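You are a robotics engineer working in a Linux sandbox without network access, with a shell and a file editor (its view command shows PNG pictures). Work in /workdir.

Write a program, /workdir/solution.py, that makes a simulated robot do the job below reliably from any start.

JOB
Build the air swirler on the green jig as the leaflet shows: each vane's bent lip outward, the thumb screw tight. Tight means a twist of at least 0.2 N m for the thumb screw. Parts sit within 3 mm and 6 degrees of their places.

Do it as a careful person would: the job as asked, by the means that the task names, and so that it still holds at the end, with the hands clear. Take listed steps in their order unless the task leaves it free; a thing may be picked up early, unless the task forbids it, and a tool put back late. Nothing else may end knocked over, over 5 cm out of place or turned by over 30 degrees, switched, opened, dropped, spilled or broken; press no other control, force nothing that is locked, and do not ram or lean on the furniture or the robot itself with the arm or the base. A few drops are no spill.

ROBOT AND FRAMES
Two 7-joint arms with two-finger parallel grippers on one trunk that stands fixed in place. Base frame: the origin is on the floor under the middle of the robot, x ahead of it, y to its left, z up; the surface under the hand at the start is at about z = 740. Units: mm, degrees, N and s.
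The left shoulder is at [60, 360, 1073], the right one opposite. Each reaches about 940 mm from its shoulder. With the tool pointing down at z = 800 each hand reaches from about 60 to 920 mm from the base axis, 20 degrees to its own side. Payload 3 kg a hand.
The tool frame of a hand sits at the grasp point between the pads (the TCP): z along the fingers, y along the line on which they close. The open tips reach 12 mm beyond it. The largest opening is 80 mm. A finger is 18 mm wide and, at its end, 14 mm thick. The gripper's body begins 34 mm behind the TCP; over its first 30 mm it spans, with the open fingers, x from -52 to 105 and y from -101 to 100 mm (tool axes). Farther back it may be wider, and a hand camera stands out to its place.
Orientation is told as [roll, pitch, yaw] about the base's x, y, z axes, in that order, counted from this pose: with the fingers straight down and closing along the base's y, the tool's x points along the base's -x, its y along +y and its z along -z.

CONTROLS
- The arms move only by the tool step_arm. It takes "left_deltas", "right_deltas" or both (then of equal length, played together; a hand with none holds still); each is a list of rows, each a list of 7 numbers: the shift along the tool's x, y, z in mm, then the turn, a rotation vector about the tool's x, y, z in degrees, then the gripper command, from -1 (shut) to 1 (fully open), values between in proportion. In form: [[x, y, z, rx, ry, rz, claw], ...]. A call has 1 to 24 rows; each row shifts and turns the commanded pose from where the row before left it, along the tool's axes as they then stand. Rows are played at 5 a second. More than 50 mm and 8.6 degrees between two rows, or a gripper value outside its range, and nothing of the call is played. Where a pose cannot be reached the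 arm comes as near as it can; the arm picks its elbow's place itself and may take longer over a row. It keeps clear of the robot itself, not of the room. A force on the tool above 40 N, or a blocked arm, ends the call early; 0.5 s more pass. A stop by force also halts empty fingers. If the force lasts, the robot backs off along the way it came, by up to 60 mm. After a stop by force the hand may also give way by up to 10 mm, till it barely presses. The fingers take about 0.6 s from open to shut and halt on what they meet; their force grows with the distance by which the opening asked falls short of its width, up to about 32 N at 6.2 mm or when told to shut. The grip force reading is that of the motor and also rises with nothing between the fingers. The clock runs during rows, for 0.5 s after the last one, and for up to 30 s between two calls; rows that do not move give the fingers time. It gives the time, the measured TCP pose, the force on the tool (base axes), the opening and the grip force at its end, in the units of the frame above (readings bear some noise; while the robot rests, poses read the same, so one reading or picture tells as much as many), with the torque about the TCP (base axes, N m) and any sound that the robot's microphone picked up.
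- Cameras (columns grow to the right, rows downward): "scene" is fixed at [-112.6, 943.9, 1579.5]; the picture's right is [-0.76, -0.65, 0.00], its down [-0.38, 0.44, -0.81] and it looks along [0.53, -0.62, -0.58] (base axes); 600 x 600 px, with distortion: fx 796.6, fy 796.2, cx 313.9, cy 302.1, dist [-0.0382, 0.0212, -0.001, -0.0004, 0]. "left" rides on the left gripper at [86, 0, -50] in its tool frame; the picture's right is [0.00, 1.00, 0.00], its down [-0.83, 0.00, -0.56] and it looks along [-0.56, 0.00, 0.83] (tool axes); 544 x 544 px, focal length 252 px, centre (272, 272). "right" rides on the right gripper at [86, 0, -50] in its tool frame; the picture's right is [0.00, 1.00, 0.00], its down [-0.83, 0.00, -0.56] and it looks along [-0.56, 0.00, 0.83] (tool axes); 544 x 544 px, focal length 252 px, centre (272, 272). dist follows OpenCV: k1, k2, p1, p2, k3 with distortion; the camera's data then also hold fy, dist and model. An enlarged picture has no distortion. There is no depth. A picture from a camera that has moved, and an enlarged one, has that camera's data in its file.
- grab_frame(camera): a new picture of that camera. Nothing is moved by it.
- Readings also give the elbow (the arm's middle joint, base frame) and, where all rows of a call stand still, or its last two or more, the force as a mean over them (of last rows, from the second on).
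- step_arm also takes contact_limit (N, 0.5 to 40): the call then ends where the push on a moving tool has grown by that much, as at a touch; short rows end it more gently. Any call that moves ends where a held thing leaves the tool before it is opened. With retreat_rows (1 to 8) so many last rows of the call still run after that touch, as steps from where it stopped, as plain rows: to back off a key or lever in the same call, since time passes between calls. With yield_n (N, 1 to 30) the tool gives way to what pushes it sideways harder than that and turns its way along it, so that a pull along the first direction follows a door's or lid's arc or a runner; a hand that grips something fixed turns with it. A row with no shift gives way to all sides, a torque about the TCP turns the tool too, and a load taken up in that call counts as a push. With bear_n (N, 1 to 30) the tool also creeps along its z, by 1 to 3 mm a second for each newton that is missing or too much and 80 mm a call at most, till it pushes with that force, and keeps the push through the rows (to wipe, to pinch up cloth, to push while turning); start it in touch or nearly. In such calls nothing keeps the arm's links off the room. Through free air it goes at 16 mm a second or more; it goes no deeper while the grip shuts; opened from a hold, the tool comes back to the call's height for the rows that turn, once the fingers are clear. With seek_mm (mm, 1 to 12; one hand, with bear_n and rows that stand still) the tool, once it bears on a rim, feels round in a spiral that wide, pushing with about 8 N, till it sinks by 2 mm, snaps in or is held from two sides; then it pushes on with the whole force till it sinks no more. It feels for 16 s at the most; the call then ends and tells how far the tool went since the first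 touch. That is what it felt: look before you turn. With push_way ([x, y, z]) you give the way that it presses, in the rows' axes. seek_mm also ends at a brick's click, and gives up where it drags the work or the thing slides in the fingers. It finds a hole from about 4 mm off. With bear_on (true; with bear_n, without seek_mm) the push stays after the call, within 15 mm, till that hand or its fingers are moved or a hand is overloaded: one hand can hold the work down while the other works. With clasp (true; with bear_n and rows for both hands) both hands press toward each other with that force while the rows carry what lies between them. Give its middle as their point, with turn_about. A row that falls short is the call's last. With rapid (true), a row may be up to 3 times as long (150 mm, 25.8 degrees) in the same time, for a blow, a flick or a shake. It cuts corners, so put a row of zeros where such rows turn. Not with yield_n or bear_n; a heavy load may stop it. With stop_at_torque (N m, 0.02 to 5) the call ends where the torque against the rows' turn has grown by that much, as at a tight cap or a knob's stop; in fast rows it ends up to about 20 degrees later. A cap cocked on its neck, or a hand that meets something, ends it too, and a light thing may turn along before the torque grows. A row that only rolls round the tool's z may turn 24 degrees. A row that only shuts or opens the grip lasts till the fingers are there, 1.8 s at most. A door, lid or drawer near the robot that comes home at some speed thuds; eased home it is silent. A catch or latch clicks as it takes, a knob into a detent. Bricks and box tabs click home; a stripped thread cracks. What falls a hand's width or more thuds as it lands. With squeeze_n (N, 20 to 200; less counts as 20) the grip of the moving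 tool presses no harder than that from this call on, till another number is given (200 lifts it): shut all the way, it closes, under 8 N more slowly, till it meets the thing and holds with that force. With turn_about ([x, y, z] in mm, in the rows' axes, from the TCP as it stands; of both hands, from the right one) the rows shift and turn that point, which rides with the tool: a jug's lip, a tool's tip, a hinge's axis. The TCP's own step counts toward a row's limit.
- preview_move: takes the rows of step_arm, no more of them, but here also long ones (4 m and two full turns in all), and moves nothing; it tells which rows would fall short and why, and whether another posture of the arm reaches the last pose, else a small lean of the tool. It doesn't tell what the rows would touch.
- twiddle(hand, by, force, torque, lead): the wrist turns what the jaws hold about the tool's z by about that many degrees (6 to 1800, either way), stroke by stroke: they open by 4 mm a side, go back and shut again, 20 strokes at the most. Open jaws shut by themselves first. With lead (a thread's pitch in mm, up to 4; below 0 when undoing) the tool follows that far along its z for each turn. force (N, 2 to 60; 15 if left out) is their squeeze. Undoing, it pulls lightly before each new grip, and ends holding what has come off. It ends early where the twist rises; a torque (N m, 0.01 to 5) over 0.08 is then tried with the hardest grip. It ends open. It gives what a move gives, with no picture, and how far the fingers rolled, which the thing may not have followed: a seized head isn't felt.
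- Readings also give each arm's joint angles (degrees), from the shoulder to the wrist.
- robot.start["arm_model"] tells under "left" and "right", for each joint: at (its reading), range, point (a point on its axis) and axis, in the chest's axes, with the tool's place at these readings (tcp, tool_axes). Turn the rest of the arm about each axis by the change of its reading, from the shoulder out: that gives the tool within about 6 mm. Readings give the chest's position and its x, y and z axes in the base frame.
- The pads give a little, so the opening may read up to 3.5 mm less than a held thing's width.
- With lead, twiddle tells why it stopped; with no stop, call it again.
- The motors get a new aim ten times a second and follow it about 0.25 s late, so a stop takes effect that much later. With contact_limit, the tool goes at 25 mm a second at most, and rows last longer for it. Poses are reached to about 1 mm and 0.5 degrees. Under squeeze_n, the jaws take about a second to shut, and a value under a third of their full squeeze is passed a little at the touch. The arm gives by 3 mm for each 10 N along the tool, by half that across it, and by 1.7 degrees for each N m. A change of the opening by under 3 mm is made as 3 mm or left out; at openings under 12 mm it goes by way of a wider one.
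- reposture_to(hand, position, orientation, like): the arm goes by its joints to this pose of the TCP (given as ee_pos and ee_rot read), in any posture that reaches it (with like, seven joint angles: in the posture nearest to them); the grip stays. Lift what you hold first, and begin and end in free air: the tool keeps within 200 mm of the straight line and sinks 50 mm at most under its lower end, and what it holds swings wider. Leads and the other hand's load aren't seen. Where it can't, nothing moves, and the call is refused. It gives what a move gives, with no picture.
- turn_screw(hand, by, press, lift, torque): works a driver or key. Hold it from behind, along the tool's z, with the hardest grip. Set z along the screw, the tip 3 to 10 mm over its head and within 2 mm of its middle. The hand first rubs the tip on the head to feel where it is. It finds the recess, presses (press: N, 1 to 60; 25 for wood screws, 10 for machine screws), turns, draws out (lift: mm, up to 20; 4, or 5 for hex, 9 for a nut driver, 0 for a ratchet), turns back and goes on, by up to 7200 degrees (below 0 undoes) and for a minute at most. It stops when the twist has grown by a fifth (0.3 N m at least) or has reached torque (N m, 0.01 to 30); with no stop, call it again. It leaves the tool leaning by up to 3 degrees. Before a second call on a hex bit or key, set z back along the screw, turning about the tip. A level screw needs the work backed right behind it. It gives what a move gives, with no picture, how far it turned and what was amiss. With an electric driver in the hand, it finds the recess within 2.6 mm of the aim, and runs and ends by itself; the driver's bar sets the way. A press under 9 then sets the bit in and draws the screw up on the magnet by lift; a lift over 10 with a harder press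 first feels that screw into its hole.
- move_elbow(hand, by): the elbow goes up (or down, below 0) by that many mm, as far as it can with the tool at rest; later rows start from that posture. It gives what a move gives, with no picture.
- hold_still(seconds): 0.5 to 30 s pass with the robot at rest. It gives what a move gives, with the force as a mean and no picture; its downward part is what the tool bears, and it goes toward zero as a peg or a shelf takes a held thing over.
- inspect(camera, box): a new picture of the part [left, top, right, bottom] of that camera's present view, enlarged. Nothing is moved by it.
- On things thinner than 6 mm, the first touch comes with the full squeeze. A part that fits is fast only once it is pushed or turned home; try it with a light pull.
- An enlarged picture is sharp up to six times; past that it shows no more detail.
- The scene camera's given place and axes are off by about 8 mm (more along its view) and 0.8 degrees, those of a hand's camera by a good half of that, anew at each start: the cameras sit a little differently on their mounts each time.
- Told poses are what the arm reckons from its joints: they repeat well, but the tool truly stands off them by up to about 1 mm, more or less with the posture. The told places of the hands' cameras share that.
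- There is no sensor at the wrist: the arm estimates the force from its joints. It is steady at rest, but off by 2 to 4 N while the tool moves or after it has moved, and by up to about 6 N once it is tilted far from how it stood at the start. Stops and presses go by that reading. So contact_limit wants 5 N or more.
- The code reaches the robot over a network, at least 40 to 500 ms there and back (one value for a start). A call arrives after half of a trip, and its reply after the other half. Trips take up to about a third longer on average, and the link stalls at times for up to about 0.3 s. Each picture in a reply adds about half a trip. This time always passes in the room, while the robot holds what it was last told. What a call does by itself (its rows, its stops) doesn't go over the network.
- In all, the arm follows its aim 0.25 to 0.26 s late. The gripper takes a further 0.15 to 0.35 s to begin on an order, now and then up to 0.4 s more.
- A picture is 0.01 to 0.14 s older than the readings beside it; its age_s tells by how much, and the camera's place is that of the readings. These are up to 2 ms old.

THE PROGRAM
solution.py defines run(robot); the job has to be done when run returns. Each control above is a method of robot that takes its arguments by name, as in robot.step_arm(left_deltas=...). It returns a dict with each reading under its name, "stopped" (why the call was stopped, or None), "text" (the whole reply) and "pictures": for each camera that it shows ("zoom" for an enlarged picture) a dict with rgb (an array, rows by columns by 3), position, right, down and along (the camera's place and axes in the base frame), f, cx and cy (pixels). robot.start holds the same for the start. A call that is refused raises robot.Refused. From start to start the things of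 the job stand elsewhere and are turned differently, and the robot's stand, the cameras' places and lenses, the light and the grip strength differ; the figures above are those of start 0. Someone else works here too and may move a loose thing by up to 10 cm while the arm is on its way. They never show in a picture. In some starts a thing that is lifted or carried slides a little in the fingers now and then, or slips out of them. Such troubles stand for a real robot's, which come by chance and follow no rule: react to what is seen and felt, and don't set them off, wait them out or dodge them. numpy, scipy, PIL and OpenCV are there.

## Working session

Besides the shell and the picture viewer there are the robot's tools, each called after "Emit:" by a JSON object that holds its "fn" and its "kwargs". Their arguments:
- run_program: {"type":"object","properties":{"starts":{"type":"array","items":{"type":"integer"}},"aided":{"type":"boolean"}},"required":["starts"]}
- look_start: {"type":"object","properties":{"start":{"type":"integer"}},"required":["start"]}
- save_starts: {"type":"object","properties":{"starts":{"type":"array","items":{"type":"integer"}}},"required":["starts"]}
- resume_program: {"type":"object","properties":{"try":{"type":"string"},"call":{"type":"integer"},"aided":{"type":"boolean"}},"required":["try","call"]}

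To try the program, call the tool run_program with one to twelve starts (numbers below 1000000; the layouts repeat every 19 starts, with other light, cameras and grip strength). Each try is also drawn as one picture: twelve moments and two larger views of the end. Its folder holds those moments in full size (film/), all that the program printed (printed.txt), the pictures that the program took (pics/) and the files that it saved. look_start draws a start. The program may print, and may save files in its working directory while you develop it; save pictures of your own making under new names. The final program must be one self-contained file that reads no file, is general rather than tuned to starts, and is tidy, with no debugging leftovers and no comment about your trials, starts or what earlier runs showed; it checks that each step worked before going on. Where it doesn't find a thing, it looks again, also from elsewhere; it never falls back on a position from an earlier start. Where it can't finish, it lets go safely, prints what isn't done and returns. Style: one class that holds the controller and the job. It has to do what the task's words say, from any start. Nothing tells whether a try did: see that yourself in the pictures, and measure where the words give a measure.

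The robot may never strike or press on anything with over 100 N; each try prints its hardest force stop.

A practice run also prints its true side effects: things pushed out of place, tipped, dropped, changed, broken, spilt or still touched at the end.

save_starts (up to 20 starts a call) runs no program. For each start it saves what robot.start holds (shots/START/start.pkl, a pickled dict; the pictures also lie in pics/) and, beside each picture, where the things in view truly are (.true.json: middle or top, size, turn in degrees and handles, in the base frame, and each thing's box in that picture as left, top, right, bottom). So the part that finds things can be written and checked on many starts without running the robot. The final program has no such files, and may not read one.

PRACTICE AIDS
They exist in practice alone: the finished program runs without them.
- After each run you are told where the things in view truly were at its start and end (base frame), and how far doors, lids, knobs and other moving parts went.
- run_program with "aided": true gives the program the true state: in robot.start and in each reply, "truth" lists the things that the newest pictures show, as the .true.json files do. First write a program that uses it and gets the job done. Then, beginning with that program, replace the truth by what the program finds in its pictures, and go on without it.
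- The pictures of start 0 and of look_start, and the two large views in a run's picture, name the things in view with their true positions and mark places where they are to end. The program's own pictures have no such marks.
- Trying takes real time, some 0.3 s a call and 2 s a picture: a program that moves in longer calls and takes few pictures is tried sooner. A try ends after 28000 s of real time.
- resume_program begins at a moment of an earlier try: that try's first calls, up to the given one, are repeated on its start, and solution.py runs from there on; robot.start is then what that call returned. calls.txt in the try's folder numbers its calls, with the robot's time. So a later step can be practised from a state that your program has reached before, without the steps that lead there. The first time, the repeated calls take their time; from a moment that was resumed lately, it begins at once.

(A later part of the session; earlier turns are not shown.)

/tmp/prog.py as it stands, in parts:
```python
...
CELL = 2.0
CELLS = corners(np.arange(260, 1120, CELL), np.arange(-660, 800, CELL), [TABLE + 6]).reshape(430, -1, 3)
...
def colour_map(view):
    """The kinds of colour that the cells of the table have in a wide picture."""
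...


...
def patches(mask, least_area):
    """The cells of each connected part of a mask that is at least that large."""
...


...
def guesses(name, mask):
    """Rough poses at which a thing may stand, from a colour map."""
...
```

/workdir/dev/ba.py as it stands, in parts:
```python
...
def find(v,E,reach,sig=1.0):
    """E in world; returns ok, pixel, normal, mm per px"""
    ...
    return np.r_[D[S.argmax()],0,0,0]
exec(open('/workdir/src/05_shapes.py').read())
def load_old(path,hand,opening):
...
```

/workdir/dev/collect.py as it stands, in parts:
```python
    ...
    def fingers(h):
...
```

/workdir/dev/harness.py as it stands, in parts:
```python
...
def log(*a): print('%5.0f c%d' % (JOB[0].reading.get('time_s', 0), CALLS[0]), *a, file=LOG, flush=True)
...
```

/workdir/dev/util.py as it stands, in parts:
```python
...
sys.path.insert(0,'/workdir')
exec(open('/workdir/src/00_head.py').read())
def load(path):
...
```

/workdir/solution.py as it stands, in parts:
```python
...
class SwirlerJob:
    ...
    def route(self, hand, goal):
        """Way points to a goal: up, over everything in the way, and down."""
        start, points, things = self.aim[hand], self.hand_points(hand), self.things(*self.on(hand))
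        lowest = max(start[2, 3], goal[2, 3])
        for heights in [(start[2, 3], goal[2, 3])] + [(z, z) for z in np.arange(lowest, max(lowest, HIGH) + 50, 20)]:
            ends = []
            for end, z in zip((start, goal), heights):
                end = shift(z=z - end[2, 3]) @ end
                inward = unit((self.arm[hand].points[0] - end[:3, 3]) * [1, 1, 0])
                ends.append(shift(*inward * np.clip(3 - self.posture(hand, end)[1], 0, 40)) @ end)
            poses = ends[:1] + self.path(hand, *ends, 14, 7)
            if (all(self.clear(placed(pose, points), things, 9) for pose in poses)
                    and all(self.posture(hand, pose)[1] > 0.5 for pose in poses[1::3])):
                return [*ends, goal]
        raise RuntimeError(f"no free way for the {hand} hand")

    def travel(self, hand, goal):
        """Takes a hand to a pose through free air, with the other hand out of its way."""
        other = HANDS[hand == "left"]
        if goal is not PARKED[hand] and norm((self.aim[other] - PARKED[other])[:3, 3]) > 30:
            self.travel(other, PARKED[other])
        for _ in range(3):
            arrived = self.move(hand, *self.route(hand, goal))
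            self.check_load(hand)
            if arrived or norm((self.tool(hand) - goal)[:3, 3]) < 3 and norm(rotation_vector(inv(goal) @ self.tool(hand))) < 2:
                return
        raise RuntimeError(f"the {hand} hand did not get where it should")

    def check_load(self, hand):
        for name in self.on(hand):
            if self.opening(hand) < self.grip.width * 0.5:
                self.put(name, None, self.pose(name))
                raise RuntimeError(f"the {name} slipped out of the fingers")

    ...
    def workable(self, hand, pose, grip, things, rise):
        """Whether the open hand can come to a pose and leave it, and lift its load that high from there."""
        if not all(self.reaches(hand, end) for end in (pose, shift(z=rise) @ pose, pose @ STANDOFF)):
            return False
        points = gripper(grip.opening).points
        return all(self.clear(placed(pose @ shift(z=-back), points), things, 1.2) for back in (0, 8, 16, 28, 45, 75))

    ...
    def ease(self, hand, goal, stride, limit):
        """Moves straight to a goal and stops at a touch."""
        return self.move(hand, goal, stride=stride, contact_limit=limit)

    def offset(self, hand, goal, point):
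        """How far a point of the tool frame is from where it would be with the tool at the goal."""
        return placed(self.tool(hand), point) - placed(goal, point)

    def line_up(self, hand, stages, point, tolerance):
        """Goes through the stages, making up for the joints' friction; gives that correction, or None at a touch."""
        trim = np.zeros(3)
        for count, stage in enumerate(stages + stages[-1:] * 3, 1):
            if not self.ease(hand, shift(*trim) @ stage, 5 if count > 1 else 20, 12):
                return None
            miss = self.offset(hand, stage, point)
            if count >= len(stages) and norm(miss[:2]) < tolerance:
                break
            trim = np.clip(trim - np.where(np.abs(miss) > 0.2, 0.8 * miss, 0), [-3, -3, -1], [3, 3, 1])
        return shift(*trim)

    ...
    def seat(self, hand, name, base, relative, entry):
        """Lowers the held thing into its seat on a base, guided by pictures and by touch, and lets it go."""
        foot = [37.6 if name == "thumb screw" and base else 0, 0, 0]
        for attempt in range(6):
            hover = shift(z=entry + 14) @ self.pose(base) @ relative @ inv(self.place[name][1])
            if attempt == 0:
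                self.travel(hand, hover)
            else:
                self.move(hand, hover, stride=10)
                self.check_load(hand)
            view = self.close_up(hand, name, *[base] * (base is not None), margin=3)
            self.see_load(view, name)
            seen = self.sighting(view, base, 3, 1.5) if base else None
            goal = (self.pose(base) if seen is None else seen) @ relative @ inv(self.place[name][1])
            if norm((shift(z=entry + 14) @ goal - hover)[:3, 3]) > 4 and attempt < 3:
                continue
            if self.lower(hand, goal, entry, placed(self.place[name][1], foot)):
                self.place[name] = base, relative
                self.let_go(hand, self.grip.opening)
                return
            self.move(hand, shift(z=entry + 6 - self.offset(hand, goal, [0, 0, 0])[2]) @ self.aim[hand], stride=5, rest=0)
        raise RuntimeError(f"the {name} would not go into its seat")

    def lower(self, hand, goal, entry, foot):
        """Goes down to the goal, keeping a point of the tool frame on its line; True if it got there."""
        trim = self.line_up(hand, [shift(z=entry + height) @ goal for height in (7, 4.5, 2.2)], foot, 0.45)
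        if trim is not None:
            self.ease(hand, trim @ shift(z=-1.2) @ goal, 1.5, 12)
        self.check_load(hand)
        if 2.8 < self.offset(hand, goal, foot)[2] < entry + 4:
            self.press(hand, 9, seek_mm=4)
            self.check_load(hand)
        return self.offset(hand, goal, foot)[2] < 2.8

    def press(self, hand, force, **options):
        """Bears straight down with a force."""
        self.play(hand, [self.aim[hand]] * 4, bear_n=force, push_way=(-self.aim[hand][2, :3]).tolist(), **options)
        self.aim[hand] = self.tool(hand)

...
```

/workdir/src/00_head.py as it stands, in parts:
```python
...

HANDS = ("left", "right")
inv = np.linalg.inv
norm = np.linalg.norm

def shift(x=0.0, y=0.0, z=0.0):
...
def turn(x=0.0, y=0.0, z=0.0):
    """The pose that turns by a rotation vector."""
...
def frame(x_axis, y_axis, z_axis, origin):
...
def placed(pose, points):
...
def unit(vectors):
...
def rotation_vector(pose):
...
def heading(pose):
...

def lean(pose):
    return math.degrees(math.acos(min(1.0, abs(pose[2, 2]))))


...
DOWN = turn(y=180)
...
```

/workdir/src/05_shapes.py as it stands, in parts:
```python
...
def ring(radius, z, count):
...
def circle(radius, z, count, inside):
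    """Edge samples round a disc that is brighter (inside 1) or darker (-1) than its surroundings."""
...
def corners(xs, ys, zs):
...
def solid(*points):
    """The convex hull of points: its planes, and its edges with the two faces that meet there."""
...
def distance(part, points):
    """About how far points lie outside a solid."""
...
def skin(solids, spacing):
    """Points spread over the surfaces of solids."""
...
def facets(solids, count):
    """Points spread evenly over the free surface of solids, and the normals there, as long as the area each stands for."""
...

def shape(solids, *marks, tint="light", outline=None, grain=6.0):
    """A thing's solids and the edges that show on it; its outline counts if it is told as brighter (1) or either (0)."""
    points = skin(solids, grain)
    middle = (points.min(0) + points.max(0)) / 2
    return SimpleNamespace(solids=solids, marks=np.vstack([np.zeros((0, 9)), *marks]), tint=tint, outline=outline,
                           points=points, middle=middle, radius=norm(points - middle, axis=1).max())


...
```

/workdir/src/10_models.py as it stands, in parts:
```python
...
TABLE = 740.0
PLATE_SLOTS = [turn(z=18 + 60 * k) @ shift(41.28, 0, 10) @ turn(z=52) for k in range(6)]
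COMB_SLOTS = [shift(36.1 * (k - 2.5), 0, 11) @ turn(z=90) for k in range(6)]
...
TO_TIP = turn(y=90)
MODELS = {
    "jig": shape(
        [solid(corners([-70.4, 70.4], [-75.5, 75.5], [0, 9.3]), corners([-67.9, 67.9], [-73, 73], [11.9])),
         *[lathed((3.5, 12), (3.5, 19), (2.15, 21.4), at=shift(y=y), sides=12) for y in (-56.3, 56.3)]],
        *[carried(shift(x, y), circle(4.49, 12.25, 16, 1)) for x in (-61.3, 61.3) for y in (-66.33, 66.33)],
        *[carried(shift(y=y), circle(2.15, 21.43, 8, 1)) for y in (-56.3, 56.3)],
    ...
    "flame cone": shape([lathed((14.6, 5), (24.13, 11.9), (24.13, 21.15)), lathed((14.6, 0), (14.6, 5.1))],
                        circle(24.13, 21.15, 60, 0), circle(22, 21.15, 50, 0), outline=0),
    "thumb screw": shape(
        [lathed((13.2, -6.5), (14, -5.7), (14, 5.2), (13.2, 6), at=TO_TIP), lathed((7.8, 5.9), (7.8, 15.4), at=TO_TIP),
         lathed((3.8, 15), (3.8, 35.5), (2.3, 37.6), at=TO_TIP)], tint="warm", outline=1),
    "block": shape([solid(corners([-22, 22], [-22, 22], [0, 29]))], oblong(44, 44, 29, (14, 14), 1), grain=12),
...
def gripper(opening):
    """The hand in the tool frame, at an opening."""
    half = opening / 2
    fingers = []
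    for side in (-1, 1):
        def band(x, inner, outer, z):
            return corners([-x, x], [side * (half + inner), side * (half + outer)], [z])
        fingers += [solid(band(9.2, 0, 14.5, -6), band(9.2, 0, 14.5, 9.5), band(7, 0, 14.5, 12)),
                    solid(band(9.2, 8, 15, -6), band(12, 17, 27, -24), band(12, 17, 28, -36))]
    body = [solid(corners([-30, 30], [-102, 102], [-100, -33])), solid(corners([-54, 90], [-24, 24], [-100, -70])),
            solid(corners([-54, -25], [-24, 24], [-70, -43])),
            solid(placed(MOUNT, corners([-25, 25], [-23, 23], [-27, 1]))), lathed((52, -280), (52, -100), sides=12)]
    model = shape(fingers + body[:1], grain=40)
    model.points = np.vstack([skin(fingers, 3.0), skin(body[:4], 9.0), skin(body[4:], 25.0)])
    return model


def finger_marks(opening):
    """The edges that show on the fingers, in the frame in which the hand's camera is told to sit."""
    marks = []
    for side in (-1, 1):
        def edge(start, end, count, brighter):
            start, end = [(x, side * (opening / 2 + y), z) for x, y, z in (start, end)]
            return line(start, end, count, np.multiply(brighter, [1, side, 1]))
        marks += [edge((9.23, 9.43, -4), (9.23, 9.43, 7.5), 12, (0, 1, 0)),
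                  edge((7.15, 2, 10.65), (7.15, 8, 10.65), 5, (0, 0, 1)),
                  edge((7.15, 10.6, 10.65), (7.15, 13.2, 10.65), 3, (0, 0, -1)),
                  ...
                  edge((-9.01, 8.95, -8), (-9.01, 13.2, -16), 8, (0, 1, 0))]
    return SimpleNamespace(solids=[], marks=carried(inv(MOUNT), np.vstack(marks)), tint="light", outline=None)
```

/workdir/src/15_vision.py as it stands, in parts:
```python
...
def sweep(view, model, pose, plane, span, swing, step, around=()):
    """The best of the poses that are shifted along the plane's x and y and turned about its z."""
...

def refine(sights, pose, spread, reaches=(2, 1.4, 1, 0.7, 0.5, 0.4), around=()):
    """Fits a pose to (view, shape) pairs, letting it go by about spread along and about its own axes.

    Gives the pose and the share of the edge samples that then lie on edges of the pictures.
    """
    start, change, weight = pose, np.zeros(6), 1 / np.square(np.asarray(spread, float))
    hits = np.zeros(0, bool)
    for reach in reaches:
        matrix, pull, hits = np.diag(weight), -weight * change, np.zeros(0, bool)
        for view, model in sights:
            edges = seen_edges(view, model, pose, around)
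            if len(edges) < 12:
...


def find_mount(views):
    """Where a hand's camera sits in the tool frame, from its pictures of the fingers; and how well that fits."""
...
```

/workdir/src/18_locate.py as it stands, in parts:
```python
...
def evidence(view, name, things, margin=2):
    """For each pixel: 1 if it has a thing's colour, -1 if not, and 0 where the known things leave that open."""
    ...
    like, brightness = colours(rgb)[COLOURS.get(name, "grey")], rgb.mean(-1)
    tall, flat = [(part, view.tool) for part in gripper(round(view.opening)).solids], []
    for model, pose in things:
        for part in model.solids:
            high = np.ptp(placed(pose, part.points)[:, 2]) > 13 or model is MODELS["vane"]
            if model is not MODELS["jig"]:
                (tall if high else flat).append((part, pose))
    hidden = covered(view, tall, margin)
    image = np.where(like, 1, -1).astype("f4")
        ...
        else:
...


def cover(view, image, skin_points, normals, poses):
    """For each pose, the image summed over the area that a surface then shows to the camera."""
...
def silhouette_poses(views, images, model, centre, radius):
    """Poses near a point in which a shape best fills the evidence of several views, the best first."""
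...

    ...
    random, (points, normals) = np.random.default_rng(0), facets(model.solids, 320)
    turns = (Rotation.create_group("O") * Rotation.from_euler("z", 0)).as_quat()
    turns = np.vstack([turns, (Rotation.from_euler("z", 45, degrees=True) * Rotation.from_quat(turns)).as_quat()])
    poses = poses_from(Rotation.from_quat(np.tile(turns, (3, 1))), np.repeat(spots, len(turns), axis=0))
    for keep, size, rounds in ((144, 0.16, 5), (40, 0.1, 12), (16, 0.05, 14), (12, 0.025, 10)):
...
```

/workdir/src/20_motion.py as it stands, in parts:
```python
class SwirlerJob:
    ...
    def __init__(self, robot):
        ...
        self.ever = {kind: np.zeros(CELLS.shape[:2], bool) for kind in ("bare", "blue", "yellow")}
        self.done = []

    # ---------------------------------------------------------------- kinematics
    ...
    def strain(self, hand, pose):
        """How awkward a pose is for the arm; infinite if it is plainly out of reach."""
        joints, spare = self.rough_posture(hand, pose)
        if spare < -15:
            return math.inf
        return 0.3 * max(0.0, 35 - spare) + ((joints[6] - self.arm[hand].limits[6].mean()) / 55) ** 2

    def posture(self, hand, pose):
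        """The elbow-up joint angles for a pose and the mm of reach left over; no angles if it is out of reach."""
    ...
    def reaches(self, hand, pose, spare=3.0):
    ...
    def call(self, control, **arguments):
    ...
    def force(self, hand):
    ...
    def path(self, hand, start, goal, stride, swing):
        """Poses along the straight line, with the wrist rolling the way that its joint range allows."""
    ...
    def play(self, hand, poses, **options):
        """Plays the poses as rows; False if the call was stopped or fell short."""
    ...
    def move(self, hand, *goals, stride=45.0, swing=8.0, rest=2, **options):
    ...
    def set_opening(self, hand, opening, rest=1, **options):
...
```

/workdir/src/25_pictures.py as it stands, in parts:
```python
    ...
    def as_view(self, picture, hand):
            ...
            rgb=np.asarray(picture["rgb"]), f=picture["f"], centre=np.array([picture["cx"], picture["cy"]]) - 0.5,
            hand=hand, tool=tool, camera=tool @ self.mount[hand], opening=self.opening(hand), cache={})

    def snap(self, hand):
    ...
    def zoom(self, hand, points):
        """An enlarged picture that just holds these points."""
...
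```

```bash
cd /workdir/runs; for s in 38 45 50; do echo == $s; grep -E "^ +[0-9]+ c" 016_start$s/log.txt | sed -n '/> plan shroud/,/> tighten/p' | grep -vE "offset|< seat |< take True|> seated" | cut -c1-135; done | head -120
```

```text
== 38
  282 c186 > plan shroud plate [96] (<651 19 799 h30 l0> <651 19 799 h90 l0> <651 19 799 h150 l0> <651 19 799 h-150 l0> <651 19 799 h-9
  282 c186 < plan (left grip<-0 0 16 h135 l0> <651 19 799 h-30 l0>) cpu 0.1
  282 c186 > take left shroud plate grip<-0 0 16 h135 l0>
  291 c190   fit v50 shroud plate q1.00 d -0.1 -0.5 0.6 -0.1 -0.0 -0.1 <578 441 741 h-4 l0>
  297 c193   eased [577.7 442.5 757.6] F [ 0.22 -0.85  2.2 ] open 48.5
  300 c195 > seat left shroud plate back plate <0 0 47 h-60 l0> 18.2
  304 c197   fit v51 shroud plate q0.87 d -0.2 0.1 0.4 -0.1 0.0 -0.3 <651 21 834 h-30 l0>
  304 c197   fit v51 back plate q1.00 d -0.4 1.0 0.5 0.1 -0.0 0.1 <650 20 753 h30 l0>
  304 c197 > lower left <650 21 816 h105 l0> 18.2 [-0.8 -0.  16.6]
  315 c204   eased [649.7  21.3 817. ] F [-0.48  0.17 -1.62] open 28.9
  315 c204 < lower True cpu 0.0
  320 c208   fit v52 back plate q0.70 d -0.3 0.1 0.1 0.0 -0.0 1.0 <650 20 752 h31 l0>
  320 c208   fit v52 shroud plate q0.97 d -0.4 0.4 0.4 -0.0 -0.1 -1.1 <650 21 800 h-30 l0>
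  320 c208 < seated True cpu 0.1
  320 c208 > plan flame cone [144] [24]
  320 c208 < plan (right grip<-0 -0 20 h-120 l0> <650 20 813 h16 l0>) cpu 0.2
  320 c208 > take right flame cone grip<-0 -0 20 h-120 l0>
  329 c212   fit v53 flame cone q0.95 d -0.7 0.7 0.1 -0.0 -0.0 0.0 <774 -109 740 h0 l0>
  337 c216   eased [ 774.3 -109.5  760.7] F [ 0.5  -0.03  1.73] open 64.0
  340 c218 > seat right flame cone shroud plate <0 -0 14 h45 l0> 4.5
  342 c220   fit v54 flame cone q0.67 d 0.4 0.5 -0.4 -0.8 0.4 -0.0 <649 22 833 h16 l1>
  342 c220   fit v54 flame cone q0.69 d 0.5 0.7 -0.5 -0.8 0.3 -0.0 <649 22 832 h16 l1>
  342 c220   fit v54 shroud plate q0.99 d 0.9 0.7 0.5 -0.0 -0.0 -1.2 <651 20 800 h-30 l0>
  342 c220 > lower right <651 19 835 h-105 l1> 4.5 [-0.7 -0.1 21. ]
  352 c227   eased [651.3  19.8 834.8] F [ 0.14 -0.68  3.66] open 48.1
  352 c227 < lower True cpu 0.0
  356 c231   fit v55 shroud plate q0.99 d 0.1 -0.0 0.6 -0.1 -0.1 0.0 <651 20 800 h-30 l0>
  356 c231   fit v55 flame cone q0.99 d 0.4 -0.4 -0.2 0.0 -0.1 0.0 <652 20 813 h15 l0>
  356 c231 < seated True cpu 0.1
  356 c231 > plan thumb screw (grip<-2 0 2 h-0 l45> grip<-3 0 2 h-0 l55>) [24]
  356 c231 < plan None cpu 0.0
  356 c231 > lay_screw_anew
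  356 c231 > plan thumb screw [24] (<460 20 754 h30 l0>)
  356 c231 < plan (left grip<16 -0 3 h-90 l0> <460 20 754 h30 l0>) cpu 0.0
  356 c231 > take left thumb screw grip<16 -0 3 h-90 l0>
  367 c235   fit v56 thumb screw q0.88 d -0.3 -1.0 -0.1 0.0 0.0 -1.3 <798 120 754 h-112 l0>
  373 c238   eased [792.5 106.5 758.2] F [0.43 0.42 2.37] open 57.7
  376 c240 > seat left thumb screw None <460 20 754 h30 l0> 0
  385 c243   fit v57 thumb screw q0.73 d 0.1 -0.5 0.6 -0.0 0.2 0.8 <460 21 771 h31 l0>
  385 c243   fit v57 thumb screw q0.82 d 0.1 -1.3 1.4 -6.7 1.0 1.3 <460 20 772 h31 l7>
  385 c243 > lower left <473 28 757 h-61 l7> 0 [ 0.7 15.4  3.2]
  391 c247 < lower True cpu 0.0
  395 c250 < lay_screw_anew None cpu 0.7
  395 c250 > plan thumb screw (grip<-2 0 2 h-0 l45> grip<-3 0 2 h-0 l55>) [24]
  395 c250 < plan (left grip<-2 0 2 h-0 l45> <651 20 849 h120 l90>) cpu 0.0
  395 c250 > take left thumb screw grip<-2 0 2 h-0 l45>
  401 c253   fit v58 thumb screw q0.91 d 0.5 3.9 0.4 0.0 0.4 -1.5 <458 24 754 h29 l0>
  409 c257   eased [456.7  22.6 758.5] F [-2.48 -2.88  1.93] open 42.5
  411 c259 > seat left thumb screw flame cone <0 0 36 h105 l90> 14.5
  418 c262   fit v59 thumb screw q0.62 d -0.2 0.2 -2.5 0.0 -0.4 1.1 <651 20 881 h-180 l89>
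  418 c262   fit v59 thumb screw q0.53 d -0.7 0.3 -5.4 0.0 -3.0 0.3 <653 17 881 h125 l87>
  418 c262   fit v59 flame cone q0.87 d -0.7 1.0 0.2 0.2 -0.1 -0.0 <650 21 813 h15 l0>
  418 c262 > lower left <647 27 851 h119 l45> 14.5 [23.3 -0.9 32.6]
  424 c266   call step_arm stopped in row 8 (left hand): the force on the tool changed by as much as was asked; the c | 
  424 c266   eased [646.9  26.9 866. ] F [0.1 0.2 1.3] open 26.3
  429 c267   call step_arm stopped in row 4 (left hand): it sank and bears again, or is held from two sides; the comm | the left tool w
  429 c267 < lower True cpu 0.0
  434 c271   fit v60 flame cone q0.84 d -1.2 -0.8 0.2 0.3 -0.1 -0.0 <649 20 813 h15 l0>
  434 c271   fit v60 thumb screw q0.51 d 0.7 -0.0 0.0 -0.0 -0.6 0.9 <649 20 849 h161 l89>
  434 c271 < seated True cpu 0.1
  434 c271 > tighten
== 45
  299 c173 > plan shroud plate [96] (<700 21 799 h-30 l0> <700 21 799 h30 l0> <700 21 799 h90 l0> <700 21 799 h150 l0> <700 21 799 h-15
  299 c173 < plan (left grip<-0 0 16 h135 l0> <700 21 799 h-30 l0>) cpu 0.1
  299 c173 > take left shroud plate grip<-0 0 16 h135 l0>
  309 c177   fit v49 shroud plate q1.00 d -2.3 -1.2 0.6 0.0 -0.2 -0.0 <735 401 741 h-11 l0>
  316 c180   eased [734.1 400.5 756.4] F [-0.27  1.35  1.04] open 48.1
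  319 c182 > seat left shroud plate back plate <0 0 47 h-0 l0> 18.2
  323 c184   fit v50 shroud plate q0.87 d -0.2 0.2 0.5 -0.1 -0.0 0.0 <699 20 832 h-30 l0>
  323 c184   fit v50 back plate q1.00 d 1.6 -0.1 0.5 0.0 0.0 0.2 <701 20 752 h-30 l0>
  323 c184 > lower left <701 20 815 h105 l0> 18.2 [ 0.1 -0.  15.3]
  332 c188   eased [701.7  19.8 815.8] F [-1.01  1.66 -0.48] open 29.0
  332 c188 < lower True cpu 0.0
  337 c192   fit v51 back plate q0.67 d 0.4 0.0 0.1 0.0 0.0 1.0 <701 20 752 h-29 l0>
  337 c192   fit v51 shroud plate q0.99 d 0.3 0.1 0.6 0.0 -0.3 -0.8 <702 19 800 h-30 l0>
  337 c192 < seated True cpu 0.1
  337 c192 > plan flame cone [144] [24]
  337 c192 < plan (left grip<-1 0 20 h-0 l15> <701 20 813 h106 l0>) cpu 0.1
  337 c192 > take left flame cone grip<-1 0 20 h-0 l15>
  344 c195   fit v52 flame cone q0.91 d -2.8 0.6 0.1 0.0 0.0 -0.0 <837 64 740 h0 l0>
  352 c199   eased [836.2  64.1 759.9] F [ 0.25  1.68 -0.17] open 63.8
  356 c201 > seat left flame cone shroud plate <0 0 14 h135 l0> 4.5
  361 c203   fit v53 flame cone q0.95 d -0.2 -0.0 -0.3 -0.1 -0.2 0.0 <701 19 832 h106 l0>
  361 c203   fit v53 shroud plate q0.95 d 0.1 0.0 0.7 0.1 -0.2 -0.7 <702 19 800 h-30 l0>
  361 c203 > lower left <701 19 834 h105 l15> 4.5 [-4.9  0.  19.5]
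  372 c210   eased [701.2  20.  834. ] F [-0.97  1.25  1.61] open 48.4
  372 c210 < lower True cpu 0.0
  377 c214   fit v54 shroud plate q0.96 d 0.1 0.0 0.5 0.1 -0.2 -0.0 <702 19 800 h-30 l0>
  377 c214   fit v54 flame cone q0.97 d 0.5 -0.1 -0.5 -0.1 0.0 -0.0 <702 20 813 h105 l0>
  377 c214 < seated True cpu 0.1
  377 c214 > plan thumb screw (grip<-2 0 2 h-0 l45> grip<-3 0 2 h-0 l55>) [24]
  377 c214 < plan (right grip<-2 0 2 h-0 l45> <702 19 849 h-120 l90>) cpu 0.0
  377 c214 > take right thumb screw grip<-2 0 2 h-0 l45>
  388 c218   fit v55 thumb screw q0.87 d -0.7 -0.3 0.5 0.0 0.3 -0.2 <542 -282 754 h106 l0>
  395 c221   eased [ 542.5 -284.3  760. ] F [-0.94 -2.33 -3.91] open 41.5
  399 c223 > seat right thumb screw flame cone <0 0 36 h135 l90> 14.5
  406 c226   fit v56 thumb screw q0.73 d 0.1 0.2 -1.1 -0.0 0.4 -0.5 <703 19 881 h133 l90>
  406 c226   fit v56 thumb screw q0.74 d 0.1 0.1 -0.3 -0.0 2.3 -0.2 <702 19 881 h71 l88>
  406 c226   fit v56 flame cone q0.85 d 1.3 1.3 0.3 -0.1 -0.2 -0.0 <700 20 813 h105 l0>
  406 c226 > lower right <696 14 852 h-119 l45> 14.5 [23.   0.2 33.1]
  415 c230   eased [697.   14.4 851.7] F [-2.01 -0.35 -5.33] open 26.4
  415 c230 < lower True cpu 0.0
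  419 c234   fit v57 flame cone q0.93 d -0.2 -0.1 0.0 0.1 -0.0 0.0 <700 20 813 h105 l0>
  419 c234   fit v57 thumb screw q0.99 d 0.2 -0.2 0.6 0.0 1.8 0.1 <700 20 849 h59 l88>
  419 c234 < seated True cpu 0.1
  419 c234 > tighten
== 50
  347 c179 > plan shroud plate [96] (<650 -29 799 h-30 l0> <650 -29 799 h30 l0> <650 -29 799 h90 l0> <650 -29 799 h150 l0> <650 -29 799
  347 c179 < plan (left grip<-0 0 16 h135 l0> <650 -29 799 h-30 l0>) cpu 0.1
  347 c179 > take left shroud plate grip<-0 0 16 h135 l0>
  357 c183   fit v44 shroud plate q1.00 d -1.3 -1.3 0.6 -0.2 -0.2 -0.0 <627 394 741 h-20 l0>
  368 c188   eased [626.7 394.4 758.4] F [ 0.19 -0.22  0.53] open 48.4
  371 c190 > seat left shroud plate back plate <0 0 47 h0 l0> 18.2
  376 c192   fit v45 shroud plate q0.85 d -0.7 0.8 0.5 -0.1 -0.1 -0.0 <651 -28 834 h-30 l0>
  376 c192   fit v45 back plate q0.93 d 0.9 -1.2 0.1 0.0 0.0 -0.1 <650 -30 752 h-30 l0>
  376 c192 > lower left <650 -31 817 h105 l0> 18.2 [ 0.4  0.1 17.5]
  385 c196   eased [650.7 -30.4 817.9] F [-0.62 -1.83 -2.38] open 28.8
  385 c196 < lower True cpu 0.0
  391 c200   fit v46 back plate q0.50 d 0.2 -0.4 -0.1 -0.0 -0.0 1.0 <650 -31 752 h-29 l0>
```

```bash
cd /workdir; cp -r src dev/src_v1; python3 - <<'EOF'
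def sub(p,a,b,n=1):
    s=open(p).read(); assert a in s,(p,a); open(p,'w').write(s.replace(a,b) if n==0 else s.replace(a,b,n))
sub('src/00_head.py','''HANDS = ("left", "right")
''','''HANDS = ("left", "right")
OTHER = {"left": "right", "right": "left"}
''')
sub('src/00_head.py','''def lean(pose):
    return math.degrees(math.acos(min(1.0, abs(pose[2, 2]))))
''','''def angle_between(first, second):
    return math.degrees(math.acos(np.clip(np.dot(first, second), -1, 1)))


def lean(tool):
    return angle_between(tool[:3, 2], [0, 0, -1])
''')
sub('src/05_shapes.py','''def shape(solids, *marks, tint="light", outline=None, grain=6.0):
    """A thing's solids and the edges that show on it; its outline counts if it is told as brighter (1) or either (0)."""''',
'''def shape(solids, *marks, tint="light", outline=None, axis=None, grain=6.0):
    """A thing's solids and the edges that show on it.

    Its outline counts too if that is told as brighter (1) or either (0); a round thing has an axis.
    """''')
sub('src/05_shapes.py','''points=points, middle=middle,''','''axis=axis, points=points, middle=middle,''')
sub('src/10_models.py','''circle(22, 21.15, 50, 0), outline=0)''','''circle(22, 21.15, 50, 0), outline=0, axis=2)''')
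sub('src/10_models.py','''tint="warm", outline=1)''','''tint="warm", outline=1, axis=0)''')
sub('src/10_models.py','''    model = shape(fingers + body[:1], grain=40)
    model.points = np.vstack([skin(fingers, 3.0), skin(body[:4], 9.0), skin(body[4:], 25.0)])
    return model
''','''    model = shape(fingers + body, grain=40)
    model.points = np.vstack([skin(fingers, 3.0), skin(body[:4], 9.0), skin(body[4:], 25.0)])
    model.in_view = shape(fingers + body[:1], grain=40)
    return model
''')
sub('src/10_models.py','''tint="light", outline=None)''','''tint="light", outline=None, axis=None)''')
sub('src/15_vision.py','''def refine(sights, pose, spread, reaches=(2, 1.4, 1, 0.7, 0.5, 0.4), around=()):
    """Fits a pose to (view, shape) pairs, letting it go by about spread along and about its own axes.

    Gives the pose and the share of the edge samples that then lie on edges of the pictures.
    """
    start, change, weight = pose, np.zeros(6), 1 / np.square(np.asarray(spread, float))
    hits = np.zeros(0, bool)
    for reach in reaches:
        matrix, pull, hits = np.diag(weight), -weight * change, np.zeros(0, bool)
''','''def refine(sights, pose, spread, reaches=(2, 1.4, 1, 0.7, 0.5, 0.4), around=(), axes=np.eye(4)):
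    """Fits a pose to (view, shape) pairs, letting it go by about spread along and about the axes of a frame.

    Gives the pose and the share of the edge samples that then lie on edges of the pictures.
    """
    scaled = np.kron(np.eye(2), axes[:3, :3].T @ pose[:3, :3]) / np.reshape(spread, (6, 1))
    start, change, weight, hits = pose, np.zeros(6), scaled.T @ scaled, np.zeros(0, bool)
    axis = sights[0][1].axis
    if axis is not None:
        weight[3 + axis, 3 + axis] += 1e4
    for reach in reaches:
        matrix, pull, hits = weight, -weight @ change, np.zeros(0, bool)
''')
sub('src/18_locate.py','''    tall, flat = [(part, view.tool) for part in gripper(round(view.opening)).solids], []
''','''    tall, flat = [], []
''')
sub('src/18_locate.py','''            high = np.ptp(placed(pose, part.points)[:, 2]) > 13 or model is MODELS["vane"]
            if model is not MODELS["jig"]:
                (tall if high else flat).append((part, pose))
''','''            level = np.ptp(placed(pose, part.points)[:, 2]) < 13 and model.radius > 65
            if model is not MODELS["jig"]:
                (flat if level else tall).append((part, pose))
''')
sub('src/18_locate.py','''    turns = (Rotation.create_group("O") * Rotation.from_euler("z", 0)).as_quat()
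    turns = np.vstack([turns, (Rotation.from_euler("z", 45, degrees=True) * Rotation.from_quat(turns)).as_quat()])
''','''    turns = np.vstack([(Rotation.from_euler("z", yaw, degrees=True) * Rotation.create_group("O")).as_quat()
                       for yaw in (0, 45)])
''')
open('src/18_locate.py','a').write('''

def mismatch(model, first, second):
    """How far apart two poses of a thing are, in mm and in degrees."""
    error = inv(first) @ second
    if model.axis is None:
        return norm(error[:3, 3]), norm(rotation_vector(error))
    return norm(error[:3, 3]), angle_between(error[:3, model.axis], np.eye(3)[model.axis])


def best_pose(views, name, model, centre, radius, hints=()):
    """The pose, however turned, in which several views show a thing near a point; and how well it fits them."""
    starts = list(hints)
    for pose in silhouette_poses(views, [evidence(view, name, view.around) for view in views], model, centre, radius):
        if all(sum(mismatch(model, pose, other)) > 7 for other in starts):
            starts.append(pose)
    if name in VANES:
        starts += [starts[len(hints)] @ shift(3.8, 2, 17.8) @ turn(*flip) @ shift(-3.8, -2, -17.8) for flip in 180 * np.eye(3)]
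    found, sights = [], [(view, model) for view in views]
    for pose in starts:
        if "plate" in name:
            pose = max((refine(sights, pose @ turn(z=spin), [8] * 6, (5, 3, 2, 1), views[0].around) for spin in range(0, 60, 10)),
                       key=lambda fit: fit[1])[0]
        pose, _ = refine(sights, pose, [4, 4, 4, 8, 8, 8], (3, 2.5, 2, 1.4, 1, 0.7, 0.5, 0.4), views[0].around)
        quality = np.mean([refine([(view, model)], pose, [0.5] * 3 + [0.2] * 3, (0.8, 0.5, 0.4), view.around)[1]
                           for view in views])
        found.append((pose, quality * (placed(pose, model.points)[:, 2].min() > TABLE - 3)))
    return max(found, key=lambda fit: fit[1])
''')
sub('src/25_pictures.py','''            hand=hand, tool=tool, camera=tool @ self.mount[hand], opening=self.opening(hand), cache={})''',
'''            hand=hand, tool=tool, camera=tool @ self.mount[hand], opening=self.opening(hand), cache={})''')
sub('src/20_motion.py','''        self.done = []
''','''        self.grip = {}
        self.lost = {}
        self.checked = set()
''')
sub('src/20_motion.py','''        if spare < -15:
            return math.inf
        return 0.3 * max(0.0, 35 - spare) + ((joints[6] - self.arm[hand].limits[6].mean()) / 55) ** 2''',
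'''        if spare < -15 or lean(pose) > 62:
            return math.inf
        roll = joints[6] - self.arm[hand].limits[6].mean()
        return 0.3 * max(0.0, 35 - spare) + (roll / 55) ** 2 + 0.25 * lean(pose)''')
EOF
cat > src/12_grips.py <<'EOF'


def grips(point, spins, tilts, width, opening, floor=-math.inf, within=np.eye(4), dip=0.0):
    """Ways to hold a thing: the tool's poses in its frame, with the pads' middle at a point or raised off a floor.

    The point and the floor are told within a frame on the thing. With a dip the fingers feel their way further down.
    """
    found = []
    for spin, tilt in itertools.product(spins, tilts):
        pose = shift(*point) @ turn(z=spin) @ DOWN @ turn(y=tilt) @ shift(z=-3.25)
        lowest = placed(pose, [[-7, 0, 12], [7, 0, 12], [-9.2, 0, 9.5], [9.2, 0, 9.5]])[:, 2].min()
        found.append(SimpleNamespace(pose=within @ shift(z=max(0.0, floor - lowest)) @ pose, width=width,
                                     opening=opening, dip=dip))
    return found


def edge_grips(lying, places):
    """Ways to pinch a vane that lies in this pose by its edges, at places along the x axis."""
    points, found = placed(lying, MODELS["vane"].points), []
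    for x in places:
        across, floor = points[np.abs(points[:, 0] - x) < 8, 1], points[:, 2].min()
        found += grips((x, (across.min() + across.max()) / 2, floor), (0, 180), (0, 12, -12, 24, -24, 36, -36),
                       np.ptp(across), round(np.ptp(across) + 7), floor + 2.4, inv(lying), dip=7)
    return found


VANES = [f"vane {k + 1}" for k in range(6)]
ALL_ROUND = range(0, 360, 15)
LEANS = (0, 15, -15, 30, -30, 45)
LIP_UP, LIP_DOWN = shift(z=1.5) @ turn(x=90), shift(z=3.8) @ turn(x=-90) @ turn(z=-9)
UPSIDE_DOWN = shift(z=21.15) @ turn(x=180)

# The grips by which the parts go into their seats, and those by which the screw is turned.
GRIPS = {
    "back plate": grips((0, 0, 35.8), ALL_ROUND, (0, 10, -10, 20, -20, 30), 26.2, 46),
    "shroud plate": grips((0, 0, 12), ALL_ROUND, (0, 10, -10, 20), 30, 48, floor=3.9),
    "flame cone": grips((0, 0, 16.5), ALL_ROUND, LEANS, 48.3, 64),
    "thumb screw": grips((0, 0, 0), (180,), (45, 55), 28, 42),
    **dict.fromkeys(VANES, [
        grip for spin, way in ((0, 1), (180, -1))
        for tilt, x, z in [(-16, 2, 35), (-8, 0.3, 32)] + [(tilt, -1.5, 29.5) for tilt in (-32, -24, 0, 8, 16, 24, 32, 40)]
        for grip in grips((x, 0, z), [spin], [way * tilt], 3, 15)])}
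TURNING_GRIPS = grips((0, 0, 4.5), ALL_ROUND, (0,), 28, 42)

# The grips for parts that lie awkwardly, and the poses in which parts rest on the table.
LOOSE_GRIPS = {
    "back plate": GRIPS["back plate"],
    "shroud plate": GRIPS["shroud plate"],
    "flame cone": GRIPS["flame cone"] + grips((0, 0, 5), ALL_ROUND, LEANS + (-45,), 48.3, 60, 2.4, inv(UPSIDE_DOWN)),
    "thumb screw": [grip for roll in range(0, 360, 30) for grip in (
        grips((0, 0, 0), (0, 180), LEANS, 28, 40, within=turn(x=roll))
        + grips((15.5, 0, 0), (90, 270), (0, 15, -15), 44, 58, within=turn(x=roll))
        + grips((7.5, 0, 0), (0,), (45,), 28, 40, within=turn(x=roll))
        + grips((7.5, 0, 0), (180,), (-45,), 28, 40, within=turn(x=roll)))],
    **dict.fromkeys(VANES, [grip for lying in (LIP_UP, LIP_DOWN) for grip in (
        edge_grips(turn(z=90 * np.sign(lying[2, 1])) @ lying, (6, 12, 18, 28)) + edge_grips(lying, (0, 20.5)))])}
RESTS = {
    "back plate": [np.eye(4)], "shroud plate": [np.eye(4)], "flame cone": [np.eye(4), UPSIDE_DOWN],
    "thumb screw": [shift(z=13.7) @ turn(x=roll) for roll in range(0, 360, 30)],
    **dict.fromkeys(VANES, [LIP_UP, LIP_DOWN])}

# Where a part goes: what it sits on and its possible poses there; and from how high that guides it.
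SEATS = {
    "back plate": [("jig", shift(z=12) @ turn(z=30 + 60 * k)) for k in range(6)],
    "shroud plate": [("back plate", shift(z=47.3) @ turn(z=60 * k)) for k in range(6)],
    "flame cone": [("shroud plate", shift(z=13.7) @ turn(z=spin)) for spin in ALL_ROUND],
    "thumb screw": [("flame cone", shift(z=36.2) @ turn(z=spin) @ TO_TIP) for spin in ALL_ROUND],
    **dict.fromkeys(VANES, [("comb", slot @ turn(z=spin)) for slot in COMB_SLOTS for spin in (0, 180)]
                    + [("back plate", slot) for slot in PLATE_SLOTS])}
ENTRY = {"back plate": 9.5, "shroud plate": 18.2, "flame cone": 4.5, "thumb screw": 14.5, **dict.fromkeys(VANES, 7.4)}
SWAYS = [shift(z=-5) @ turn(x=angle) @ shift(z=5) for angle in (0, 4, -4)]
THREAD_LEAD, THREAD_TRAVEL = 1.25, 7.7

STANDOFF = shift(z=-75)
HIGH = 1050.0
PARKED = {"left": shift(420, 480, HIGH) @ DOWN, "right": shift(420, -480, HIGH) @ DOWN}
LOOKOUTS = [(hand, shift(x, y, HIGH) @ DOWN) for hand, x, y in (
    ("left", 520, 380), ("left", 720, 380), ("left", 720, 110), ("left", 520, 110),
    ("right", 520, -330), ("right", 720, -330), ("right", 720, -90), ("right", 520, -90))]
MORE_LOOKOUTS = [(hand, shift(x, side * y, HIGH) @ turn(z=side * yaw) @ DOWN)
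                 for x, y, yaw in ((400, 240, 0), (780, 230, 0), (620, 0, 60), (620, 420, -70), (620, 520, 0))
                 for hand, side in (("left", 1), ("right", -1))]
VIEWPOINTS = [shift(x, y, 205) @ turn(y=-pitch) @ DOWN for x, y, pitch in (
    (-70, 0, 0), (0, 140, 0), (70, 0, 0), (0, -140, 0), (-70, 130, 0), (-70, -130, 0), (20, 0, 20), (0, 140, 20),
    (0, -140, 20), (-140, 0, 20), (-110, 150, 20), (-110, -150, 20))]
EOF
cat > src/30_world.py <<'EOF'

    # ---------------------------------------------------------------- what stands where

    def pose(self, name):
        """The pose of a thing; each has its place in the base frame (None), on another thing or in a hand."""
        if name is None:
            return np.eye(4)
        if name in HANDS:
            return self.tool(name)
        base, relative = self.place[name]
        return self.pose(base) @ relative

    def put(self, name, base, pose):
        self.place[name] = base, inv(self.pose(base)) @ pose

    def update(self, name, seen):
        """Moves a thing's known pose level to where it was seen."""
        known = self.pose(name)
        about = shift(*known[:3, 3])
        level = shift(*(seen - known)[:2, 3]) @ about @ turn(z=heading(seen @ inv(known))) @ inv(about)
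        self.put(name, self.place[name][0], level @ known)

    def lose(self, name):
        """Forgets a thing's place, and that of what it bears, and notes where to search."""
        for rider in self.on(name):
            self.lose(rider)
        self.lost[name] = self.pose(name)
        del self.place[name]

    def on(self, base):
        return [name for name, (under, _) in self.place.items() if under == base]

    def things(self, *skip):
        return [(self.models[name], self.pose(name)) for name in self.place if name not in skip]

    def free_seats(self, name):
        """The (base, pose on it) pairs where a part can go now."""
        taken = [self.place[other] for other in VANES if other != name and other in self.place]
        return [(base, relative) for base, relative in SEATS[name]
                if base in ("jig", "comb") or base in self.place and self.place[base][0] is not None
                if not any(base == under and norm((relative - slot)[:3, 3]) < 1 for under, slot in taken)]

    def clear(self, points, things, margin, floor=TABLE):
        """Whether points keep that far from the table and the things."""
        if points[:, 2].min() < floor + margin:
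            return False
        for model, pose in things:
            near = points[norm(points - placed(pose, model.middle), axis=1) < model.radius + margin]
            if len(near) and any(distance(part, placed(inv(pose), near)).min() < margin for part in model.solids):
                return False
        return True

    def free_spots(self, near, radius, *skip):
        """Points on the table with bare room all round, the nearest first."""
        bare = ndimage.distance_transform_edt(self.ever["bare"])[::15, ::15] * CELL > radius
        room = np.vstack([ring(size, 3, 24) for size in np.linspace(0, radius + 10, 6)])
        things = self.things(*skip)
        spots = sorted(CELLS[::15, ::15][bare] - [0, 0, 6], key=lambda spot: norm(spot[:2] - near[:2]))
        return (spot for spot in spots if self.clear(room + spot, things, 2.5))

    # ---------------------------------------------------------------- seeing

    def in_the_way(self, view, name):
        """All that may hide a thing in a picture."""
        other = OTHER[view.hand]
        return self.things(name) + [(gripper(round(view.opening)).in_view, view.tool),
                                    (gripper(round(self.opening(other))).in_view, self.tool(other))]

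    def fit(self, view, name, start, spread, span=0.0, swing=0.0, step=2.0, plane=None, axes=np.eye(4)):
        """The pose near start at which a thing fits a picture best, and how well it does."""
        model, around = self.models[name], self.in_the_way(view, name)
        if span or swing:
            plane = shift(*start[:3, 3]) if plane is None else plane
            start = sweep(view, model, start, plane, span, swing, step, around)
        return refine([(view, model)], start, spread, around=around, axes=axes)

    def sighting(self, view, name, span=5.0, swing=4.0):
        """Where a picture shows a thing that should stand as before, or None."""
        swing *= name != "flame cone"
        pose, quality = self.fit(view, name, self.pose(name), [4, 4, 0.8, 0.3, 0.3, 3], span, swing, 1.5)
        if quality < (0.45 if name in VANES + ["thumb screw"] else 0.6):
            return None
        self.update(name, pose)
        return pose

    def close_up(self, hand, *names, margin=8.0):
        points = np.vstack([placed(self.pose(name), self.models[name].points) for name in names])
        return self.zoom(hand, (points[:, None] + corners(*[[-margin, margin]] * 2, [0])).reshape(-1, 3))

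    def calibrate(self, hand):
        """Finds how the hand's camera really sits, from close pictures of the fingers."""
        for pitch in (25, 0, 40):
            self.travel(hand, shift(*PARKED[hand][:3, 3]) @ turn(y=pitch) @ DOWN)
            views = []
            for opening, spans in ((3, [(-22, 22)]), (80, [(-64, -36), (36, 64)])):
                self.set_opening(hand, opening)
                views += [self.zoom(hand, placed(self.tool(hand), corners([-9, 9], span, [-16, 16]))) for span in spans]
            mount, quality = find_mount(views)
            if quality > 0.8:
                self.mount[hand] = mount
                return
        raise RuntimeError(f"the {hand} camera could not be calibrated")

    def identify(self, hand, name, guess):
        """Checks a guess in a close picture and notes the thing's place if it is right."""
        model = self.models[name]
        if name == "leaflet":
            view = self.zoom(hand, placed(guess, corners([-20, 60], [-240, 240], [0, 60])))
        else:
            size = norm(model.points[:, :2], axis=1).max() + 14
            view = self.zoom(hand, placed(guess, np.vstack([ring(size, 0, 12), ring(size / 2, 45, 4)])))
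        span, swing, step = {"leaflet": (36, 3, 3), "jig": (12, 8, 2), "comb": (24, 10, 3), "block": (24, 45, 3),
                             "flame cone": (20, 0, 2), "thumb screw": (24, 180, 3)}.get(name, (12, 30, 2))
        pose, quality = self.fit(view, name, guess, [5, 5, 0.8, 0.3, 0.3, 4], span, swing, step)
        if quality < {"leaflet": 0.8, "thumb screw": 0.5}.get(name, 0.65):
            return False
        self.put(name, None, guess)
        self.update(name, pose)
        if name == "comb":
            self.count_vanes(view)
        return True

    def count_vanes(self, view):
        """Turns the comb's frame so that its vanes' lips point the way that they do in the picture."""
        if not any(name in self.place or name in self.lost for name in VANES):
            for name, slot in zip(VANES, COMB_SLOTS):
                self.place[name] = "comb", slot
        comb, scores = self.pose("comb"), []
        for spin in (0, 180):
            self.put("comb", None, comb @ turn(z=spin))
            scores.append(sum(self.fit(view, name, self.pose(name), [0.5] * 6)[1] for name in self.on("comb")))
        self.put("comb", None, comb @ turn(z=180 * int(np.argmax(scores))))

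    def look_out(self, hand, pose, names):
        """Looks over the table from a pose; gives those of the things that it didn't find."""
        self.travel_open(hand, pose, 80)
        mask = colour_map(self.snap(hand))
        for kind in self.ever:
            self.ever[kind] |= mask[kind]
        return [name for name in names
                if not any(self.vacant(guess) and self.identify(hand, name, guess) for guess in guesses(name, mask))]

    def vacant(self, pose):
        """Whether no large thing is known to stand there."""
        point = [[*pose[:2, 3], TABLE + 1.5]]
        known = self.things("jig", *self.on("comb") * ("comb" not in self.place))
        return all(distance(model.solids[0], placed(inv(where), point))[0] > 0
                   for model, where in known if model.radius > 50)

    def survey(self):
        missing = ["leaflet", "jig", "back plate", "shroud plate", "comb", "flame cone", "thumb screw", "block"]
        for hand, pose in LOOKOUTS:
            missing = self.look_out(hand, pose, missing)
        for cells in patches((self.ever["blue"] | self.ever["yellow"]) & ~self.ever["bare"], 6000):
            name = f"bin {len(self.place)}"
            rim = cv2.boxPoints(cv2.minAreaRect(cells[:, :2].astype("f4")))
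            self.models[name] = shape([solid([[*corner, z] for corner in rim for z in (TABLE, TABLE + 125)])], grain=60)
            self.put(name, None, np.eye(4))
        for hand, pose in MORE_LOOKOUTS:
            if set(missing) - {"block"} and self.reaches(hand, pose):
                missing = self.look_out(hand, pose, missing)
        if set(missing) - {"block"}:
            raise RuntimeError("not found: " + ", ".join(missing))

    def find_comb(self):
        """Searches the table for the comb when it isn't where it was, from nearby first."""
        last = self.pose("comb")
        lookouts = sorted(LOOKOUTS + MORE_LOOKOUTS,
                          key=lambda lookout: norm((placed(lookout[1], [-40, 0, 0]) - last[:3, 3])[:2]))
        for hand, pose in lookouts:
            self.put("comb", None, shift(z=-500) @ last)
            if self.reaches(hand, pose) and not self.look_out(hand, pose, ["comb"]):
                return
        self.put("comb", None, last)
        raise RuntimeError("the comb was not found again")

    def views_round(self, name, centre, radius):
        """Pictures of a round patch from several sides, by the hand that reaches it best."""
        things, points = self.things(), gripper(80).points
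        stands = {hand: [shift(*centre[:2], TABLE) @ pose for pose in VIEWPOINTS] for hand in HANDS}
        fine = {hand: [self.reaches(hand, pose, 8) and self.clear(placed(pose, points), things, 15)
                       for pose in stands[hand]] for hand in HANDS}
        hand = max(HANDS, key=lambda hand: (fine[hand][:4].count(True), sum(fine[hand]), -self.tool(hand)[2, 3]))
        views = []
        for pose in list(itertools.compress(stands[hand], fine[hand]))[:4]:
            self.travel_open(hand, pose, 80)
            views.append(self.zoom(hand, np.vstack([ring(radius, z, 12) for z in (-15, 15)]) + centre))
            views[-1].around = self.in_the_way(views[-1], name)
        return views

    def locate(self, name):
        """Finds a lost part wherever and however it lies, searching outward from where it was last."""
        model, last = self.models[name], self.lost[name]
        below = np.r_[placed(last, model.middle)[:2], TABLE + 20]
        further = sorted(corners([430, 620, 810], np.arange(-480, 600, 190), below[2:]), key=lambda p: norm(p - below))
        for centre in [below, below, *further]:
            pose, hints = None, [last]
            for radius, search in ((140, 126), (model.radius + 22, 18)):
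                views = self.views_round(name, centre, radius)
                pose, quality = best_pose(views, name, model, centre, search, hints) if len(views) > 1 else (None, 0)
                if quality < 0.3:
                    break
                centre, hints = placed(pose, model.middle), [pose]
            if quality > 0.45:
                del self.lost[name]
                return self.settle(name, pose)
        raise RuntimeError(f"the {name} was not found again")

    def settle(self, name, pose):
        """Notes a part's place: in a seat if it sits in one, else loose, and squarely on the table if it rests so."""
        model = self.models[name]
        for base, relative in self.free_seats(name):
            apart, turned = mismatch(model, self.pose(base) @ relative, pose)
            if apart < 2.8 and turned < (20 if base == "comb" else 5.5):
                self.place[name] = base, relative
                return
        if name == "thumb screw":
            pose = pose @ turn(x=math.degrees(math.atan2(-pose[2, 1], pose[2, 2])))
        for rest in RESTS[name]:
            level = pose @ inv(rest)
            if abs(level[2, 3] - TABLE) < 2.5 and angle_between(level[:3, 2], [0, 0, 1]) < 4:
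                pose = shift(*level[:2, 3], TABLE) @ turn(z=heading(level)) @ rest
        self.put(name, None, pose)
EOF
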